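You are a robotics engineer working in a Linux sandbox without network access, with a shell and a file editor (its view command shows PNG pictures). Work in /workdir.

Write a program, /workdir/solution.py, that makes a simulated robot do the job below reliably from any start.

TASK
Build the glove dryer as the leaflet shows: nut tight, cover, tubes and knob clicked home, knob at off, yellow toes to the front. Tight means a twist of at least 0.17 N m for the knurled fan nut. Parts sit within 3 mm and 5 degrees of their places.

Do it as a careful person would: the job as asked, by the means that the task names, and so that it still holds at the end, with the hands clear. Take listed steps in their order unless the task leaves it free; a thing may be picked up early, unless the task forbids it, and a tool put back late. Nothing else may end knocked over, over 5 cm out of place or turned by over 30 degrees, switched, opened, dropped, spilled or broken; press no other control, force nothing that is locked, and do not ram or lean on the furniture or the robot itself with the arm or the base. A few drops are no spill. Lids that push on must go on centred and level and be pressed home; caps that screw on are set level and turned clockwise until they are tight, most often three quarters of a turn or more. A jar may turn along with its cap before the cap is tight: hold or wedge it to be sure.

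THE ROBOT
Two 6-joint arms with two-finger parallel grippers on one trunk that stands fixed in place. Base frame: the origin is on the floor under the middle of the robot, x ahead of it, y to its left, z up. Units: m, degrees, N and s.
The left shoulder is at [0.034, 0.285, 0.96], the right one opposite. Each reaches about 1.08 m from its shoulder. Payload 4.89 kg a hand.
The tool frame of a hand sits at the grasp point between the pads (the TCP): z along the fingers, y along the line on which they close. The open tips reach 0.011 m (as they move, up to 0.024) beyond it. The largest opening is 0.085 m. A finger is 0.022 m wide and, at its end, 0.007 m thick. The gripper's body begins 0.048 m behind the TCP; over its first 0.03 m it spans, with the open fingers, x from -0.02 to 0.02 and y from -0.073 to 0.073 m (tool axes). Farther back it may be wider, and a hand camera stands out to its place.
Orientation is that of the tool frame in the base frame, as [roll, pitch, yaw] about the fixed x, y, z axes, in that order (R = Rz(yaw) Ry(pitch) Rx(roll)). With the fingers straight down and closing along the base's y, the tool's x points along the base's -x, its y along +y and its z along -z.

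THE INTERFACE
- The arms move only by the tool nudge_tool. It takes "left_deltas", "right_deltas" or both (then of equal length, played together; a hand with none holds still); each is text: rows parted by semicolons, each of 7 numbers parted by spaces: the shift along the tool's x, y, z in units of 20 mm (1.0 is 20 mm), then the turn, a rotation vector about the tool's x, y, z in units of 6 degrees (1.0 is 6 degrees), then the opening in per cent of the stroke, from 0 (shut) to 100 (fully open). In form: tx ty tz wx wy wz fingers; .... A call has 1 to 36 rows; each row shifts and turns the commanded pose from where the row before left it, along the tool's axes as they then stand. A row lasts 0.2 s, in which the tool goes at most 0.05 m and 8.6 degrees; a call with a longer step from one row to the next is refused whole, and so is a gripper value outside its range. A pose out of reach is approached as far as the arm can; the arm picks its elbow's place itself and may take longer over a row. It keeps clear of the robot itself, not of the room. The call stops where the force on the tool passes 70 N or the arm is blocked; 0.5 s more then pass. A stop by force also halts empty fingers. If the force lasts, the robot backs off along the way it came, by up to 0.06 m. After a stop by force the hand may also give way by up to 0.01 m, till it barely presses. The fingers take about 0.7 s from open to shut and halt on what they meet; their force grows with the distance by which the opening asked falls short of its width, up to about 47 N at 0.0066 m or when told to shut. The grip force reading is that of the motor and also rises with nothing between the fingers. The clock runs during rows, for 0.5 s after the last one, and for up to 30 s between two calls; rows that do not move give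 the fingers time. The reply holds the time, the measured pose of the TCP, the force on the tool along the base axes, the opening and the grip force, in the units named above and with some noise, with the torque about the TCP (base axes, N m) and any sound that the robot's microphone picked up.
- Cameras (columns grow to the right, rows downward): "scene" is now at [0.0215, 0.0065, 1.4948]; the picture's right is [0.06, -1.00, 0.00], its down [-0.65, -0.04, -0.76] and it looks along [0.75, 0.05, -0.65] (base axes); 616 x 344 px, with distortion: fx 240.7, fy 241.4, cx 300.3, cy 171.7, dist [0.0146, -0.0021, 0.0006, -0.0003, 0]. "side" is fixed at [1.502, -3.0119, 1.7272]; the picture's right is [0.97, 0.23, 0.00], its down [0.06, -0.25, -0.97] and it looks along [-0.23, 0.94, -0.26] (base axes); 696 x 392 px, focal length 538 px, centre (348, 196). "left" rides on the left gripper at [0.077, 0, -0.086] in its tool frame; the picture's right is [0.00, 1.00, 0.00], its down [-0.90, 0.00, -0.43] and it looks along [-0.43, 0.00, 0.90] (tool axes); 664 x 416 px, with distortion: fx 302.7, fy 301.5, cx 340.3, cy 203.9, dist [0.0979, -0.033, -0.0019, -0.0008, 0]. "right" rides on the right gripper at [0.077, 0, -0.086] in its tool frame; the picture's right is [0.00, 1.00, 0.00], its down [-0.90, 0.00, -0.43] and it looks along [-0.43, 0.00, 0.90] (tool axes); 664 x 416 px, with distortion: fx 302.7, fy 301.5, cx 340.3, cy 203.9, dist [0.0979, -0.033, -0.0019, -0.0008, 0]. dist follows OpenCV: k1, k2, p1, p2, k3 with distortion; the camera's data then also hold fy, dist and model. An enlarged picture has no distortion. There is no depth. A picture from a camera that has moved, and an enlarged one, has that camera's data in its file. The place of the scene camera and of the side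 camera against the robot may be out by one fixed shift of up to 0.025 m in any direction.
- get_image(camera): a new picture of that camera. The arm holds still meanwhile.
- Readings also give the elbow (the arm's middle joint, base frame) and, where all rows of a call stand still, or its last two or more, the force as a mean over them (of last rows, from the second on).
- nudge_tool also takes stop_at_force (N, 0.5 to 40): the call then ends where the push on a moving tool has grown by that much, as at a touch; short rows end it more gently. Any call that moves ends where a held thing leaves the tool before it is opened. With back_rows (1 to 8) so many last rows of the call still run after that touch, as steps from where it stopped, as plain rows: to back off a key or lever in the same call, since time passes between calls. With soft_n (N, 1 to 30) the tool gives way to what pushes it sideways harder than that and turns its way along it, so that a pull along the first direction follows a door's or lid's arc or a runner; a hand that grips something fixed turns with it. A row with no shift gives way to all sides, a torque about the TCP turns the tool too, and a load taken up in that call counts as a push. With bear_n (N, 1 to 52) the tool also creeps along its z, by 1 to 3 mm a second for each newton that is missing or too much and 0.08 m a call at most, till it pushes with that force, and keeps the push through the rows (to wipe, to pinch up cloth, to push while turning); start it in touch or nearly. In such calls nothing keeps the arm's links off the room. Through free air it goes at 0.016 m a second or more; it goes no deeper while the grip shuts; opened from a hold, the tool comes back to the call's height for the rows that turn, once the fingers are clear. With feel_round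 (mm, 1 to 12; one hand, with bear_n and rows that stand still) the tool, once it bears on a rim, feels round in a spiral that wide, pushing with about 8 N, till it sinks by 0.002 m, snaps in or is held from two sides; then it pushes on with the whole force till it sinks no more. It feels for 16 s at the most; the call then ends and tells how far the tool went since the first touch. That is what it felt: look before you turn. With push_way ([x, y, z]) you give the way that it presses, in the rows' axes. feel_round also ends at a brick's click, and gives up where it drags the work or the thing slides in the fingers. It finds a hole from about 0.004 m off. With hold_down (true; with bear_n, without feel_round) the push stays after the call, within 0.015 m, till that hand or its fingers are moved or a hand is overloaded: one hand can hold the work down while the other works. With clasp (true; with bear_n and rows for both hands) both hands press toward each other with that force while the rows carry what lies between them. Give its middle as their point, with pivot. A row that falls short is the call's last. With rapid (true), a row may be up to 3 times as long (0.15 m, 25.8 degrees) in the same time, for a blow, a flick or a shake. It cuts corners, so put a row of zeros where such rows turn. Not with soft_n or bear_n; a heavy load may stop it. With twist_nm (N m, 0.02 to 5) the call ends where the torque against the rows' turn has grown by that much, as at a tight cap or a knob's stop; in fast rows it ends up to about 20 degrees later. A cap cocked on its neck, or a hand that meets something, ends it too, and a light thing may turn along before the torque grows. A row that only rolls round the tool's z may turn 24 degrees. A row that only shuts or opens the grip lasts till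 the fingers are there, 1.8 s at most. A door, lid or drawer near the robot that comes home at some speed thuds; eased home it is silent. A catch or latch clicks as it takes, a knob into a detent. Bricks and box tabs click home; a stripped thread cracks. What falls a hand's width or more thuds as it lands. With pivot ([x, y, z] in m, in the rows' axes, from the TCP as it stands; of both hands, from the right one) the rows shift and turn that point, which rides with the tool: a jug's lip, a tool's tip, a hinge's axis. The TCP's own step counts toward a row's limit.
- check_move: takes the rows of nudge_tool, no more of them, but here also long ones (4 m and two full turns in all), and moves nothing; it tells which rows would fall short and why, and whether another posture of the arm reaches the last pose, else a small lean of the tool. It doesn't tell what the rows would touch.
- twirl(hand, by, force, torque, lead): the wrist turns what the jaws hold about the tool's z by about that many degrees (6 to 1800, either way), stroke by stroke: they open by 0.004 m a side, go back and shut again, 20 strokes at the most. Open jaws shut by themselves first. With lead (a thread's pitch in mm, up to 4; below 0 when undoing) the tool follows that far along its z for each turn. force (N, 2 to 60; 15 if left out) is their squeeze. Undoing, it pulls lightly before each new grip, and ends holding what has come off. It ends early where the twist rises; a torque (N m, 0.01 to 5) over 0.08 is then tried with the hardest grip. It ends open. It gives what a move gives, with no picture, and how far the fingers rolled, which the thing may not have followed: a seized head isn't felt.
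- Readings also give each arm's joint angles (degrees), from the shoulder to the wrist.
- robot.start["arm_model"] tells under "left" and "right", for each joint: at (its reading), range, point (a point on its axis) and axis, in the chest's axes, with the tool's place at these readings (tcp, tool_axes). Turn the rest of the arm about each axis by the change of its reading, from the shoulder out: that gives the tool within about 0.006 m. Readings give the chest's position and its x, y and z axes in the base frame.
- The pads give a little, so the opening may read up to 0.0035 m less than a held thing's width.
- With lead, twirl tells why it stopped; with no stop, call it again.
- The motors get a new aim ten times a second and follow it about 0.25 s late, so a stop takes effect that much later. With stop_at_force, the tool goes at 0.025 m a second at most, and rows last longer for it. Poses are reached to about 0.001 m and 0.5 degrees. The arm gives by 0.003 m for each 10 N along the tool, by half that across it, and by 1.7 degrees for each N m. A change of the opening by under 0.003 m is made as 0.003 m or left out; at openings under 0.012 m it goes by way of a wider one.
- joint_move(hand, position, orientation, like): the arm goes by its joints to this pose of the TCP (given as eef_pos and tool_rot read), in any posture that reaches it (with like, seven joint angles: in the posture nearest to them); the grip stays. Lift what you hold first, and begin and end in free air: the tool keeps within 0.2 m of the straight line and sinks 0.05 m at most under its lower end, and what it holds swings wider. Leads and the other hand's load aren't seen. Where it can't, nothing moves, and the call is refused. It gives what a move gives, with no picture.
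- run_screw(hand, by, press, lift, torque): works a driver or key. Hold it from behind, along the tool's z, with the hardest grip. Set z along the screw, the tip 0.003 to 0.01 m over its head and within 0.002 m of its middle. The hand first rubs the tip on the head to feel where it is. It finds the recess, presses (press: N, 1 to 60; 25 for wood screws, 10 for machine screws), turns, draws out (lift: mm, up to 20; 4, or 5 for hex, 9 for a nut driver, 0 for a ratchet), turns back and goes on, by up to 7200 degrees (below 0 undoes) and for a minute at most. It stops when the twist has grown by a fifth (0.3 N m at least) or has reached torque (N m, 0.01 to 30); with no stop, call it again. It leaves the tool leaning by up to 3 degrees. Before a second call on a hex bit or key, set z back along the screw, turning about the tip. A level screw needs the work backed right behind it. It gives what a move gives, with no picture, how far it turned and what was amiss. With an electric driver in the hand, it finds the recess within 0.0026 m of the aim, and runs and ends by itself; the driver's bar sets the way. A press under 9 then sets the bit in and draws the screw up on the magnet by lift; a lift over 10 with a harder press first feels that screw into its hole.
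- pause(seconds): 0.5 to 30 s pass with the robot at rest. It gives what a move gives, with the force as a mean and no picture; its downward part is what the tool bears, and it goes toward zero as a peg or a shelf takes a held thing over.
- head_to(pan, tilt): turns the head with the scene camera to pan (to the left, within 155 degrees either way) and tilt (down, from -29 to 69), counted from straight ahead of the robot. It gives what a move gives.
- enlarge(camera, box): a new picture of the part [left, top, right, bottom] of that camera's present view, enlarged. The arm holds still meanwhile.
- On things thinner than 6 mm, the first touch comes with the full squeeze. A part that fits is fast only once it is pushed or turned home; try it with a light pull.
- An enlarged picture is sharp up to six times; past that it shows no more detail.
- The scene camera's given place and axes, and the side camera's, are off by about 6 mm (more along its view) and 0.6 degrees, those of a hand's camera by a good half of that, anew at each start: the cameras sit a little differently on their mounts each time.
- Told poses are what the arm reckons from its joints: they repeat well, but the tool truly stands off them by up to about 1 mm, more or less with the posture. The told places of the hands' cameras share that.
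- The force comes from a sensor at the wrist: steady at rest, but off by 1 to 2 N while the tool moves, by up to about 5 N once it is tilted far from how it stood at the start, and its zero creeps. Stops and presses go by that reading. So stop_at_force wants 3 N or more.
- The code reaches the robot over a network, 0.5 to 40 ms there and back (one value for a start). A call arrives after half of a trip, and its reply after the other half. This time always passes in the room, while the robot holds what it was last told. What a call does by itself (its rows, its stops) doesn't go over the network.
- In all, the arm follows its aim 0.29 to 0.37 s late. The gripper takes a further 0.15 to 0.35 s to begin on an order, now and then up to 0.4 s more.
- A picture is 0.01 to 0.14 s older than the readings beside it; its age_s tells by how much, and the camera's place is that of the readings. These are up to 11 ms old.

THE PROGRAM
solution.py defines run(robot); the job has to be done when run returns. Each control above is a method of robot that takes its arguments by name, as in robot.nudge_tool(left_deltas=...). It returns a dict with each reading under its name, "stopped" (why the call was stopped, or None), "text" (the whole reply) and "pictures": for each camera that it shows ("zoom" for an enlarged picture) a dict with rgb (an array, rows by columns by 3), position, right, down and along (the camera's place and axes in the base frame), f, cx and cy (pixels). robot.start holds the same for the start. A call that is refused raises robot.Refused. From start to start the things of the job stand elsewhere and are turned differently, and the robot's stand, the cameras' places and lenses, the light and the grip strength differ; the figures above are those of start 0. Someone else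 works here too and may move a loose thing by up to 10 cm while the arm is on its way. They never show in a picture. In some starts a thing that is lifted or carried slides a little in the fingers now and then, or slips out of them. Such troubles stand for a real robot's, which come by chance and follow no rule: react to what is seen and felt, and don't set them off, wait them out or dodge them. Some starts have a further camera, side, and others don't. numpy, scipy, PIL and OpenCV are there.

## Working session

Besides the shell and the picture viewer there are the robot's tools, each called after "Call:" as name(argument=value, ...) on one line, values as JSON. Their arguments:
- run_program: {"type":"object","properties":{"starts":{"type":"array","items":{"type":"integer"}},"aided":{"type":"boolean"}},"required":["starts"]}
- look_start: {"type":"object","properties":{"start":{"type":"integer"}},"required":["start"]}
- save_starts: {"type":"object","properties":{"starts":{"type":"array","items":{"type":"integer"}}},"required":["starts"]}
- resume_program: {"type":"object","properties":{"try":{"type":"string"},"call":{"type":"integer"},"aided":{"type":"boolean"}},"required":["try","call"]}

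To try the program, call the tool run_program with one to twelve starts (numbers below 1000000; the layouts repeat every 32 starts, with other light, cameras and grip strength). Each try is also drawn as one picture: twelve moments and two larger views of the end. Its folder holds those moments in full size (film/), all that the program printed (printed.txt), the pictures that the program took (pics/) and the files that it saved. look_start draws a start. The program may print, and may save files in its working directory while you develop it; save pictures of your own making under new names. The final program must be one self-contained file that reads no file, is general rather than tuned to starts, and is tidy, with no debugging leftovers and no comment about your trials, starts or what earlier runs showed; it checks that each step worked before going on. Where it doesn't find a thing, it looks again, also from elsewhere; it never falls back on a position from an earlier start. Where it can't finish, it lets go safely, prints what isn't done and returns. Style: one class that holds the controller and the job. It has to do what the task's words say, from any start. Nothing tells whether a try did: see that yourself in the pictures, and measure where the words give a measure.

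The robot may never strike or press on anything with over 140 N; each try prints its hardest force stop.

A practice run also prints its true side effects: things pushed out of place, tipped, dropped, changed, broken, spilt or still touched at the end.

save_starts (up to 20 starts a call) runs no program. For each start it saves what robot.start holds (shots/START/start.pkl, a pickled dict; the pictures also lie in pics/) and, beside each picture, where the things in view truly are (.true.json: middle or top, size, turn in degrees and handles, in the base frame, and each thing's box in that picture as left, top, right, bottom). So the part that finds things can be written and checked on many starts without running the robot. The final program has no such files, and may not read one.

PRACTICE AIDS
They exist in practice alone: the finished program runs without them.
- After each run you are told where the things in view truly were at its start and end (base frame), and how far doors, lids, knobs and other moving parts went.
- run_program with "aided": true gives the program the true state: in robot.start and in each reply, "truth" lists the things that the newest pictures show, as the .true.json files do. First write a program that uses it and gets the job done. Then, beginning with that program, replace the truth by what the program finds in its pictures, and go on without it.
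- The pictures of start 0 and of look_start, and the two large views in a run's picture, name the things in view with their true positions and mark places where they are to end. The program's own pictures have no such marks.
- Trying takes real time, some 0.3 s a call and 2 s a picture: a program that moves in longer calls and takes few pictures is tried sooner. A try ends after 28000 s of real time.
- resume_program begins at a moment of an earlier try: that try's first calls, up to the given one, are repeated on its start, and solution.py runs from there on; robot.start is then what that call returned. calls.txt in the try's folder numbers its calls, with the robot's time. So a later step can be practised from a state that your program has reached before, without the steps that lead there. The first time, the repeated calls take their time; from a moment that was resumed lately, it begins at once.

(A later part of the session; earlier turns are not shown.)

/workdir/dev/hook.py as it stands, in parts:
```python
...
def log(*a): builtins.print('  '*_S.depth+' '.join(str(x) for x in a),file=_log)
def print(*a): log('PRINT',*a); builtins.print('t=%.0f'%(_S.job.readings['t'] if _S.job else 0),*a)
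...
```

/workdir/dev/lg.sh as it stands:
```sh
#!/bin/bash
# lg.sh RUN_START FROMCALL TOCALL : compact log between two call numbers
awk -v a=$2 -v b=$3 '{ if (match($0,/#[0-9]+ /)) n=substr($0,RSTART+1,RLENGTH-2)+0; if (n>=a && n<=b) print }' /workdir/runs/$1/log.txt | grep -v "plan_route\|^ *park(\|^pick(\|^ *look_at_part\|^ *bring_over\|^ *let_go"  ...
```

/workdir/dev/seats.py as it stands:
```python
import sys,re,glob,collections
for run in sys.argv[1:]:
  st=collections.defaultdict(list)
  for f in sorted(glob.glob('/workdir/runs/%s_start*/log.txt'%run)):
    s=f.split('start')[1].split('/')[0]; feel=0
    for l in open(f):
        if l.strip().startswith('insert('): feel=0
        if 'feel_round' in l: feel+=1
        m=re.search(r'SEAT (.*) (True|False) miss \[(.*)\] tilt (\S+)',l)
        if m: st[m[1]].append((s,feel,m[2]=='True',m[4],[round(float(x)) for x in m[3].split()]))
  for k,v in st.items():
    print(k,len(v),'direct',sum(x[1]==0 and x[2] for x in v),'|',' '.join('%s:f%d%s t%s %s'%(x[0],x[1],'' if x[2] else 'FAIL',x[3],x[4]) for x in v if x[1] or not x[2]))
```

```bash
cd /workdir && dev/lg.sh 019_start187 305 336 200; python3 dev/seats.py 019 | tail -14
```

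```text
#305 t610 R1 <.8265 -.3055 .9036 l150 h-180> w50.0/50.0 g0 F[-1 -1 1] 
#306 t612 R9 <.8485 -.3055 .8660 l150 h-180> w50.0/50.0 g0 F[-1 0 0] g6 
#307 t614 R3 <.8484 -.3054 .8661 l150 h-180> w36.0/0.0 g41 F[-1 -1 1] 
#308 t616 R4 <.8481 -.3055 .8795 l150 h-180> w36.0/0.0 g41 F[ 0 -1 -1] g8 
install([long tube <-.0950 .0550 .0730 l0 h0>], <.9730 -.0035 .8135 l0 h18>)
#309 t618 R6 <.8483 -.3054 1.0200 l150 h-180> w36.0/0.0 g41 F[ 0 -1 -1] 
#310 t621 R13 <.9671 -.0059 1.0214 l150 h-163> w36.0/0.0 g41 F[-1 -2 0] 
#311 t622 R2 <.9673 -.0062 .9927 l150 h-163> w36.0/0.0 g41 F[-1 -2 0] 
find_in_hand() = fit(sup .72 match .91 seen 90 vals [-0. 0. .1 .3 .2 -0. .2]) 
<.9734 -.0036 .8672 l0 h17> moved [-0.3 .5 .1 .3 .2 -0. ] truth-
base [view110] fit(sup .78 match .93 seen 230 vals [-2.4 -.4 -0. -0. 0. -0. -0. ]) est-true [0.5 .1 .5] yaw -.4
insert([long tube <-.0950 .0550 .0730 l0 h0>], <.9644 -.0059 .9391 l150 h-162>)
#313 t624 R2 <.9645 -.0064 .9611 l150 h-163> w36.0/0.0 g41 F[ 0 -1 0] g6 
#314 t628 R16 <.9646 -.0059 .9405 l150 h-162> w36.0/0.0 g40 F[0 0 0] g4 STOP touch
#315 t630 R5 <.9644 -.0058 .9404 l150 h-162> w36.0/0.0 g41 F[-1 -1 6] {'bear_n': 7.4} 
#316 t631 R5 <.9638 -.0059 .9403 l149 h-162> w36.0/0.0 g41 F[-1 -2 14] {'bear_n': 14.8} 
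#317 t633 R5 <.9642 -.0057 .9394 l149 h-162> w36.0/0.0 g41 F[ 1 -1 20] {'bear_n': 22.2} heard: snap
#318 t635 R6 <.9648 -.0057 .9394 l149 h-162> w36.0/0.0 g41 F[2 1 3] {'bear_n': 3} 
SEAT long tube True miss [0.4 .2 .3] tilt 30 fast True
#319 t637 R3 <.9648 -.0056 .9394 l149 h-162> w49.6/50.0 g0 F[-1 -2 0] 
#320 t639 R6 <.9334 -.0160 .9930 l150 h-162> w49.6/50.0 g0 F[-1 -2 -1] 
secure([long tube <-.0950 .0550 .0730 l0 h0>])
base [view111] fit(sup .71 match .86 seen 206 vals [ 0. -.1 -0. 0. 0. -.1 -0. ]) est-true [0.5 0. .5] yaw -.6
find_at_place() = fit(sup .77 match .81 seen 110 vals [-0.1 .4 .4 .1 .2 -0. -.4] beside .4 above .4 lean .2 turned .0) 
AT long tube [111] truth-
MOVE(short tube left <.9594 .1828 .7405 l0 h-0> tool<.9572 .1828 .8074 l170 h-180> w36 -> <.8697 .0337 .8135 l0 h-13> tool<.8675 .0342 .8804 l170 h167> cost 2.7 site) cpu 1.4
#322 t644 R16 <.4201 -.4485 1.1242 l180 h180> w49.6/50.0 g0 F[ 0 -1 0] 
#323 t645 R1 <.4201 -.4503 1.1199 l180 h-180> w49.6/50.0 g0 F[ 0 -1 0] 
#324 t650 L15 <.9466 .1828 .8691 l170 h180> w50.3/50.0 g0 F[ 1 -1 1] 
now [short tube <.9598 .1823 .7405 l0 h0>] truth-
#326 t651 L1 <.9503 .1830 .8487 l170 h180> w50.3/50.0 g0 F[1 0 0] 
#327 t654 L9 <.9571 .1824 .8074 l170 h-180> w50.3/50.0 g0 F[ 0 -1 0] g6 
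#328 t656 L3 <.9570 .1825 .8073 l170 h-180> w36.0/0.0 g41 F[ 0 -1 1] 
#329 t657 L5 <.9572 .1824 .8221 l170 h-180> w36.0/0.0 g40 F[0 0 0] g8 
install([short tube <-.1100 -.0520 .0730 l0 h0>], <.8697 .0337 .8135 l0 h-13>)
#330 t659 L4 <.8891 .2003 .8601 l170 h-180> w36.0/0.0 g40 F[1 0 0] 
#331 t661 L8 <.8037 .0648 .9338 l170 h168> w36.0/0.0 g41 F[0 0 1] 
#332 t662 L3 <.8670 .0347 .9345 l170 h168> w36.0/0.0 g41 F[0 0 0] 
find_in_hand() = fit(sup .66 match .79 seen 67 vals [-0. -.1 -0. .1 -.1 0. .1]) 
<.8696 .0340 .8677 l0 h-13> moved [ .1 -0. -0. .1 -.1 0. ] truth-
base [view113] fit(sup .59 match .80 seen 205 vals [ 1.1 -.8 0. -0. 0. .2 0. ]) est-true [ 1.6 -.8 .5] yaw -.4
insert([short tube <-.1100 -.0520 .0730 l0 h0>], <.8678 .0335 .8803 l170 h168>)
#334 t664 L2 <.8678 .0337 .9024 l170 h168> w36.0/0.0 g41 F[0 0 0] g6 
#335 t668 L16 <.8679 .0339 .8816 l170 h168> w36.0/0.0 g40 F[0 0 1] g4 STOP touch
#336 t670 L5 <.8680 .0338 .8815 l170 h168> w36.0/0.0 g41 F[0 0 8] {'bear_n': 7.4} 
fan 9 direct 7 | 188:f1 t10 [1, 2, 2] 190:f1 t0 [0, -1, 1]
fan nut 11 direct 8 | 188:f0FAIL t0 [-1, 2, 11] 188:f0FAIL t0 [-1, 0, 10] 188:f0FAIL t0 [-1, 0, 10]
filter 8 direct 8 | 
cover 8 direct 8 | 
knob 8 direct 6 | 168:f1 t11 [1, 0, 0] 177:f1 t0 [-1, 0, 0]
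cartridge 8 direct 4 | 168:f1 t0 [-1, 0, 0] 169:f1 t0 [-2, -2, 0] 177:f1 t10 [2, 0, 1] 180:f1 t11 [1, 1, 1]
collar 32 direct 16 | 168:f1 t11 [1, 2, 0] 168:f1 t1 [-3, 1, -2] 168:f1 t1 [2, 0, -1] 169:f1 t1 [0, 3, -2] 177:f1 t12 [0, 0, -1] 177:f1 t30 [0, -1, -2] 180:f2 t20 [0, 1, -3] 180:f1 t21 [2, 2, -2] 180:f1 t40 [0, 0, -3] 184:f1 t20 [2, 0, -1] 184:f1 t11 [-2, -1, 0] 185:f1 t21 [1, 1, -2] 185:f1 t9 [2, 0, -2] 187:f1 t11 [1, 0, -1] 187:f1 t21 [0, -2, -1] 190:f1 t11 [2, 0, -1]
short tube 16 direct 13 | 177:f1 t80 [0, 0, 12] 180:f1 t21 [-1, 0, 0] 190:f1 t60 [1, 0, 1]
long tube 16 direct 14 | 177:f1 t50 [0, 1, 2] 184:f1 t49 [0, 0, 2]
glove nozzle 16 direct 15 | 187:f1 t20 [0, -6, 1]
boot nozzle 16 direct 15 | 180:f1 t30 [2, -1, 0]
```

```bash
cd /workdir && sed -n 296,336p runs/019_start187/log.txt | cut -c1-230; cat dev/lg.sh
```

```text
    now [collar <0.6652 0.1414 0.7405 l0 h-15>] est-true [ 1.2 -0.6  0.5] yaw 0.0
  #186 t441  L1 <0.6802 0.1379 0.7847 l150 h165> w62.4/62.0 g0 F[-1  0  0]  
  #187 t443  L5 <0.6700 0.1407 0.7667 l150 h165> w62.4/62.0 g0 F[-2  0  0] {'stop_at_force': 6} 
  #188 t445  L3 <0.6700 0.1407 0.7671 l150 h165> w45.2/44.5 g3 F[-2  0  1]  
  #189 t446  L4 <0.6694 0.1406 0.7806 l150 h165> w45.2/44.5 g3 F[-2  0 -1] {'stop_at_force': 8} 
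install([collar <-0.0950 0.0550 0.0610 l0 h0>], <0.9713 -0.0043 0.8015 l0 h137>)
  bring_over(<0.9713 -0.0043 0.8015 l0 h137>, 0.065)
    plan_route() = route(room 13 cost 0.63 <0.6695 0.1404 0.9105 l150 h165> <0.9678 -0.0010 0.9105 l150 h-43>) 
    #190 t448  L6 <0.6695 0.1407 0.9107 l150 h165> w45.2/44.5 g2 F[-2  0  0]  
    #191 t453  L21 <0.9690 0.0001 0.9111 l150 h-42> w45.2/44.5 g2 F[0 0 1]  
    #192 t454  L1 <0.9681 0.0002 0.8930 l150 h-42> w45.2/44.5 g2 F[1 0 1]  
    find_in_hand() = fit(sup 0.53 match 0.80 seen 165 vals [-0.9 -1.7 -1.1 -0.1  0.3 -0.  -1.1]) 
       <0.9735 -0.0025 0.8653 l1 h138> moved [-0.9 -1.7 -1.2 -0.1  0.3 -0. ] est-true [0.5 1.5 0.3] yaw -0.0
  base [view65] fit(sup 0.55 match 0.88 seen 213 vals [ 0.1  0.8  0.  -0.  -0.   0.1  0. ]) est-true [1.  0.8 0.5] yaw -0.5
  insert([collar <-0.0950 0.0550 0.0610 l0 h0>], <0.9659 -0.0008 0.8293 l150 h-42>)
    plan_route() = route(room 10 cost 0.08 ) 
    #194 t456  L2 <0.9669 0.0004 0.8636 l150 h-42> w45.2/44.5 g3 F[1 0 1] {'stop_at_force': 6} 
    #195 t461  L23 <0.9668 0.0001 0.8278 l150 h-42> w47.6/44.5 g11 F[0 0 4] {'stop_at_force': 4} 
    #196 t463  L5 <0.9668 0.0001 0.8278 l150 h-42> w47.6/44.5 g12 F[0 0 4] {'bear_n': 5.0} 
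  SEAT collar True miss [ 0.9  0.9 -1.5] tilt 30 fast False
  let_go()
    #197 t465  L3 <0.9665 0.0003 0.8258 l150 h-42> w62.1/62.0 g0 F[1 1 1]  
    #198 t466  L6 <0.9442 0.0202 0.8800 l150 h-42> w62.1/62.0 g0 F[1 1 1]  
secure([collar <-0.0950 0.0550 0.0610 l0 h0>])
  base [view66] fit(sup 0.52 match 0.87 seen 238 vals [-0.1 -0.4  0.   0.  -0.  -0.1  0. ]) est-true [0.8 0.4 0.5] yaw -0.5
  find_at_place() = fit(sup 0.85 match 0.84 seen 131 vals [ 0.2  1.7 -2.9  0.   0.  -0.  -3.2] beside 1.7 above 9.1 lean 0.1 turned 0.0) 
    AT collar [66] est-true [0.3 0.9 9.6] yaw 0.0
  adjust([collar <-0.0950 0.0550 0.0610 l0 h0>], fit(sup 0.85 match 0.84 seen 131 vals [ 0.2  1.7 -2.9  0.   0.  -0.  -3.2] beside 1.7 above 9.1 lean 0.1 turned 0.0))
    park(right)
    plan_route() = route(room 46 cost 0.06 ) 
    #200 t468  L1 <0.9453 0.0194 0.8887 l150 h-43> w62.1/62.0 g0 F[0 1 1]  
    #201 t468  L1 <0.9597 0.0064 0.8546 l150 h-43> w62.1/62.0 g0 F[1 0 1]  
    #202 t470  L5 <0.9675 -0.0013 0.8366 l150 h-43> w62.1/62.0 g0 F[0 1 1] {'stop_at_force': 6} 
    #203 t473  L3 <0.9674 -0.0010 0.8367 l150 h-42> w45.6/44.5 g0 F[1 0 1]  
    #204 t473  L1 <0.9675 -0.0010 0.8368 l150 h-42> w45.6/44.5 g0 F[1 0 1] {'stop_at_force': 10} 
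    find_in_hand() = fit(sup 0.53 match 0.36 seen 166 vals [ 1.1 -0.9  0.2 -0.   0.2  0.  -0.3]) 
       <0.9709 -0.0028 0.8109 l0 h138> moved [ 1.  -0.9  0.2 -0.   0.2  0. ] est-true [-0.2  1.2  9.9] yaw 0.0
PRINT trying again, as the collar slipped out of the fingers
free_hands()
  #206 t476  L5 <0.9493 0.0160 0.8801 l150 h-42> w45.6/44.5 g0 F[1 1 1] {'stop_at_force': 15} 
survey()
#!/bin/bash
# lg.sh RUN_START FROMCALL TOCALL : compact log between two call numbers
awk -v a=$2 -v b=$3 '{ if (match($0,/#[0-9]+ /)) n=substr($0,RSTART+1,RLENGTH-2)+0; if (n>=a && n<=b) print }' /workdir/runs/$1/log.txt | grep -v "plan_route\|^ *park(\|^pick(\|^ *look_at_part\|^ *bring_over\|^ *let_go" | sed -e "s/stopped in row [0-9]* ([a-z]* hand): //; s/the force on the tool changed by.*/touch/; s/{'stop_at_force': \([0-9.]*\)}/g\1/; s/\([ <]\)\(-\?\)0\.\([0-9]\)/\1\2.\3/g; s/  */ /g; s/^ //; s/^next_move(.*) = //; s/^refit_base(.*) = /base /" | cut -c1-${4:-170}
```

```bash
cd /workdir && for f in runs/01[89]_start*/log.txt; do grep -B1 "^ *adjust(\|^ *press_home(" $f | grep -v "^--" | paste - - | sed -e "s/^ *//; s/fit(sup/s/; s/vals \[[^]]*\]//; s/  */ /g; s/<[^>]*>//" | cut -c1-190 | sed "s/^/${f:14:3} /"; done
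```

```text
140 AT knob [62] est-true [ 0.8 0.3 -1.2] yaw -0.4	 press_home([knob ], 0.0001848)
143 AT glove nozzle [97] est-true [0.4 0.1 2.2] yaw -1.0	 adjust([glove nozzle ], s 0.72 match 0.96 seen 105 beside 0.5 above 2.9 lean 0.2 turned -2.0))
143 AT glove nozzle [98] est-true [0.8 0.1 2.4] yaw -0.8	 adjust([glove nozzle ], s 0.71 match 0.95 seen 103 beside 0.5 above 3.1 lean 0.3 turned 0.1))
144 AT knob [62] est-true [ 1.1 -0.2 -0.8] yaw -0.4	 adjust([knob ], s 0.75 match 0.92 seen 149 beside 0.2 above -0.5 lean 0.9 turned 2.8))
146 AT cartridge [98] est-true [-1.5 0.3 1.9] yaw -0.5	 adjust([cartridge ], s 0.68 match 0.83 seen 112 beside 1.2 above 3.1 lean 0.1 turned 0.0))
151 AT knob [132] est-true [ 0.9 -0.7 -0.7] yaw 0.1	 adjust([knob ], s 0.69 match 0.87 seen 161 beside 0.6 above 0.3 lean 0.6 turned 2.2))
151 AT glove nozzle [202] est-true [ 0.4 -1.3 0.4] yaw -2.3	 adjust([glove nozzle ], s 0.59 match 0.90 seen 107 beside 1.0 above 2.1 lean 1.0 turned -2.4))
151 AT glove nozzle [203] est-true [-0.3 -0.8 1.3] yaw -0.5	 adjust([glove nozzle ], s 0.63 match 0.97 seen 108 beside 0.7 above 3.0 lean 0.1 turned 1.3))
154 AT glove nozzle [195] est-true [0.6 1. 0.2] yaw 1.9	 adjust([glove nozzle ], s 0.67 match 0.71 seen 104 beside 0.3 above 1.7 lean 0.3 turned 2.3))
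154 AT glove nozzle [196] est-true [1. 0.9 3.7] yaw 0.6	 adjust([glove nozzle ], s 0.67 match 0.72 seen 105 beside 1.3 above 5.2 lean 0.6 turned -1.0))
168 AT collar [110] est-true [-0.8 0.3 2.1] yaw -0.0	 adjust([collar ], s 0.81 match 0.85 seen 139 beside 0.4 above 2.6 lean 0.3 turned 0.0))
169 AT glove nozzle [99] est-true [ 0.5 -0.3 -0.5] yaw 2.6	 adjust([glove nozzle ], s 0.63 match 0.89 seen 103 beside 0.3 above 0.9 lean 0.6 turned 2.9))
177 AT short tube [123] truth-	 press_home([short tube ], 0.002716)
177 AT glove nozzle [132] est-true [-0.3 -0.9 2. ] yaw -2.2	 adjust([glove nozzle ], s 0.63 match 0.92 seen 106 beside 0.4 above 3.4 lean 0.4 turned -2.5))
184 AT knob [62] est-true [ 0.7 0.2 -1.5] yaw 0.3	 press_home([knob ], 6.586e-05)
184 AT collar [68] est-true [0.1 0.3 3.7] yaw 0.0	 adjust([collar ], s 0.85 match 0.86 seen 120 beside 0.9 above 4.4 lean 0.1 turned 0.0))
184 AT boot nozzle [133] est-true [-0.3 -0.7 0.6] yaw -0.5	 adjust([boot nozzle ], s 0.90 match 0.73 seen 143 beside 0.4 above 1.3 lean 0.3 turned -2.2))
185 AT knob [163] est-true [ 0.6 0.2 -0.8] yaw -0.4	 press_home([knob ], 0.0004801)
187 AT collar [66] est-true [0.3 0.9 9.6] yaw 0.0	 adjust([collar ], s 0.85 match 0.84 seen 131 beside 1.7 above 9.1 lean 0.1 turned 0.0))
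188 AT fan [46] est-true [-0.4 0.4 2.1] yaw -0.0	 adjust([fan ], s 0.87 match 0.99 seen 155 beside 1.7 above 3.3 lean 0.2 turned 0.0))
190 AT glove nozzle [128] est-true [ 0.4 -0. -0.1] yaw -3.5	 adjust([glove nozzle ], s 0.68 match 0.74 seen 106 beside 0.4 above 1.5 lean 0.7 turned -3.6))
```

```bash
cd /workdir && python3 - <<'EOF'
import glob,re,numpy as np,collections
S=collections.defaultdict(list)
for f in sorted(glob.glob('/workdir/runs/01[789]_start*/log.txt')):
    L=open(f).read().split('\n')
    for i,l in enumerate(L):
        m=re.match(r' *AT ([a-z ]+) \[([^]]*)\] est-true \[([^]]*)\] yaw (\S+)',l)
        if m:
            t=re.search(r'above (\S+) lean \S+ turned ([-\d.]+)',L[i-1]); e=[float(x) for x in m[3].split()]
            S[m[1],'multi' if ',' in m[2] else 'one'].append((float(m[4]),float(t[2])-float(m[4]),e[2],float(t[1])))
for k,v in sorted(S.items()):
    v=np.array(v); print(k,len(v),'yaw err sd %.1f max %.1f | true turn sd %.1f max %.1f | z err mean %.1f sd %.1f max %.1f | above mean %.1f max %.1f'%(v[:,0].std(),abs(v[:,0]).max(),v[:,1].std(),abs(v[:,1]).max(),v[:,2].mean(),v[:,2].std(),abs(v[:,2]).max(),v[:,3].mean(),v[:,3].max()))
EOF
```

```text
('boot nozzle', 'multi') 37 yaw err sd 0.4 max 1.4 | true turn sd 0.5 max 1.9 | z err mean 0.6 sd 0.6 max 1.9 | above mean 1.2 max 2.2
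('boot nozzle', 'one') 41 yaw err sd 0.3 max 0.8 | true turn sd 0.5 max 1.8 | z err mean 0.0 sd 0.7 max 2.2 | above mean 0.7 max 3.5
('cartridge', 'multi') 19 yaw err sd 0.6 max 1.4 | true turn sd 0.6 max 1.4 | z err mean -0.8 sd 0.8 max 2.1 | above mean -0.1 max 1.2
('cartridge', 'one') 29 yaw err sd 0.5 max 1.2 | true turn sd 0.5 max 1.2 | z err mean 0.7 sd 1.7 max 4.1 | above mean 1.4 max 5.1
('collar', 'multi') 1 yaw err sd 0.0 max 0.0 | true turn sd 0.0 max 0.0 | z err mean 2.2 sd 0.0 max 2.2 | above mean 1.7 max 1.7
('collar', 'one') 105 yaw err sd 0.0 max 0.0 | true turn sd 0.0 max 0.0 | z err mean -0.4 sd 2.3 max 11.3 | above mean 1.1 max 19.1
('cover', 'one') 26 yaw err sd 0.0 max 0.0 | true turn sd 0.0 max 0.0 | z err mean -0.8 sd 0.5 max 2.0 | above mean 0.4 max 1.3
('fan', 'one') 30 yaw err sd 0.0 max 0.0 | true turn sd 0.0 max 0.0 | z err mean 0.1 sd 0.9 max 2.2 | above mean 0.8 max 3.3
('fan nut', 'one') 27 yaw err sd 0.0 max 0.0 | true turn sd 0.0 max 0.0 | z err mean -0.1 sd 0.6 max 1.1 | above mean -0.0 max 0.8
('filter', 'one') 27 yaw err sd 0.0 max 0.0 | true turn sd 0.0 max 0.0 | z err mean -0.1 sd 0.9 max 1.8 | above mean 0.6 max 1.9
('glove nozzle', 'multi') 38 yaw err sd 0.6 max 1.4 | true turn sd 1.0 max 2.9 | z err mean 0.4 sd 0.6 max 1.6 | above mean 1.6 max 2.8
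('glove nozzle', 'one') 53 yaw err sd 1.4 max 4.5 | true turn sd 1.1 max 3.3 | z err mean 0.1 sd 1.2 max 3.7 | above mean 1.3 max 5.2
('knob', 'multi') 19 yaw err sd 0.9 max 2.3 | true turn sd 1.0 max 2.1 | z err mean 0.6 sd 0.9 max 2.8 | above mean 1.1 max 3.8
('knob', 'one') 34 yaw err sd 0.4 max 0.8 | true turn sd 1.3 max 3.2 | z err mean -0.4 sd 0.7 max 1.6 | above mean 0.2 max 2.3
('long tube', 'one') 21 yaw err sd 0.0 max 0.0 | true turn sd 0.0 max 0.0 | z err mean 0.1 sd 0.7 max 1.7 | above mean 0.7 max 1.4
```

```bash
cd /workdir && wc -l src/*.py && ls runs | tail -30
```

```text
   146 src/a_geom.py
   218 src/b_mesh.py
   225 src/c_parts.py
   423 src/d_find.py
   282 src/e_plan.py
   683 src/f_job.py
  1977 total
017_start136
017_start137
017_start138
017_start145
017_start149
017_start150
017_start151
017_start154
017_start155
017_start159
018_start135
018_start139
018_start140
018_start141
018_start143
018_start144
018_start146
018_start150
018_start151
018_start154
019_start168
019_start169
019_start171
019_start177
019_start180
019_start184
019_start185
019_start187
019_start188
019_start190
```

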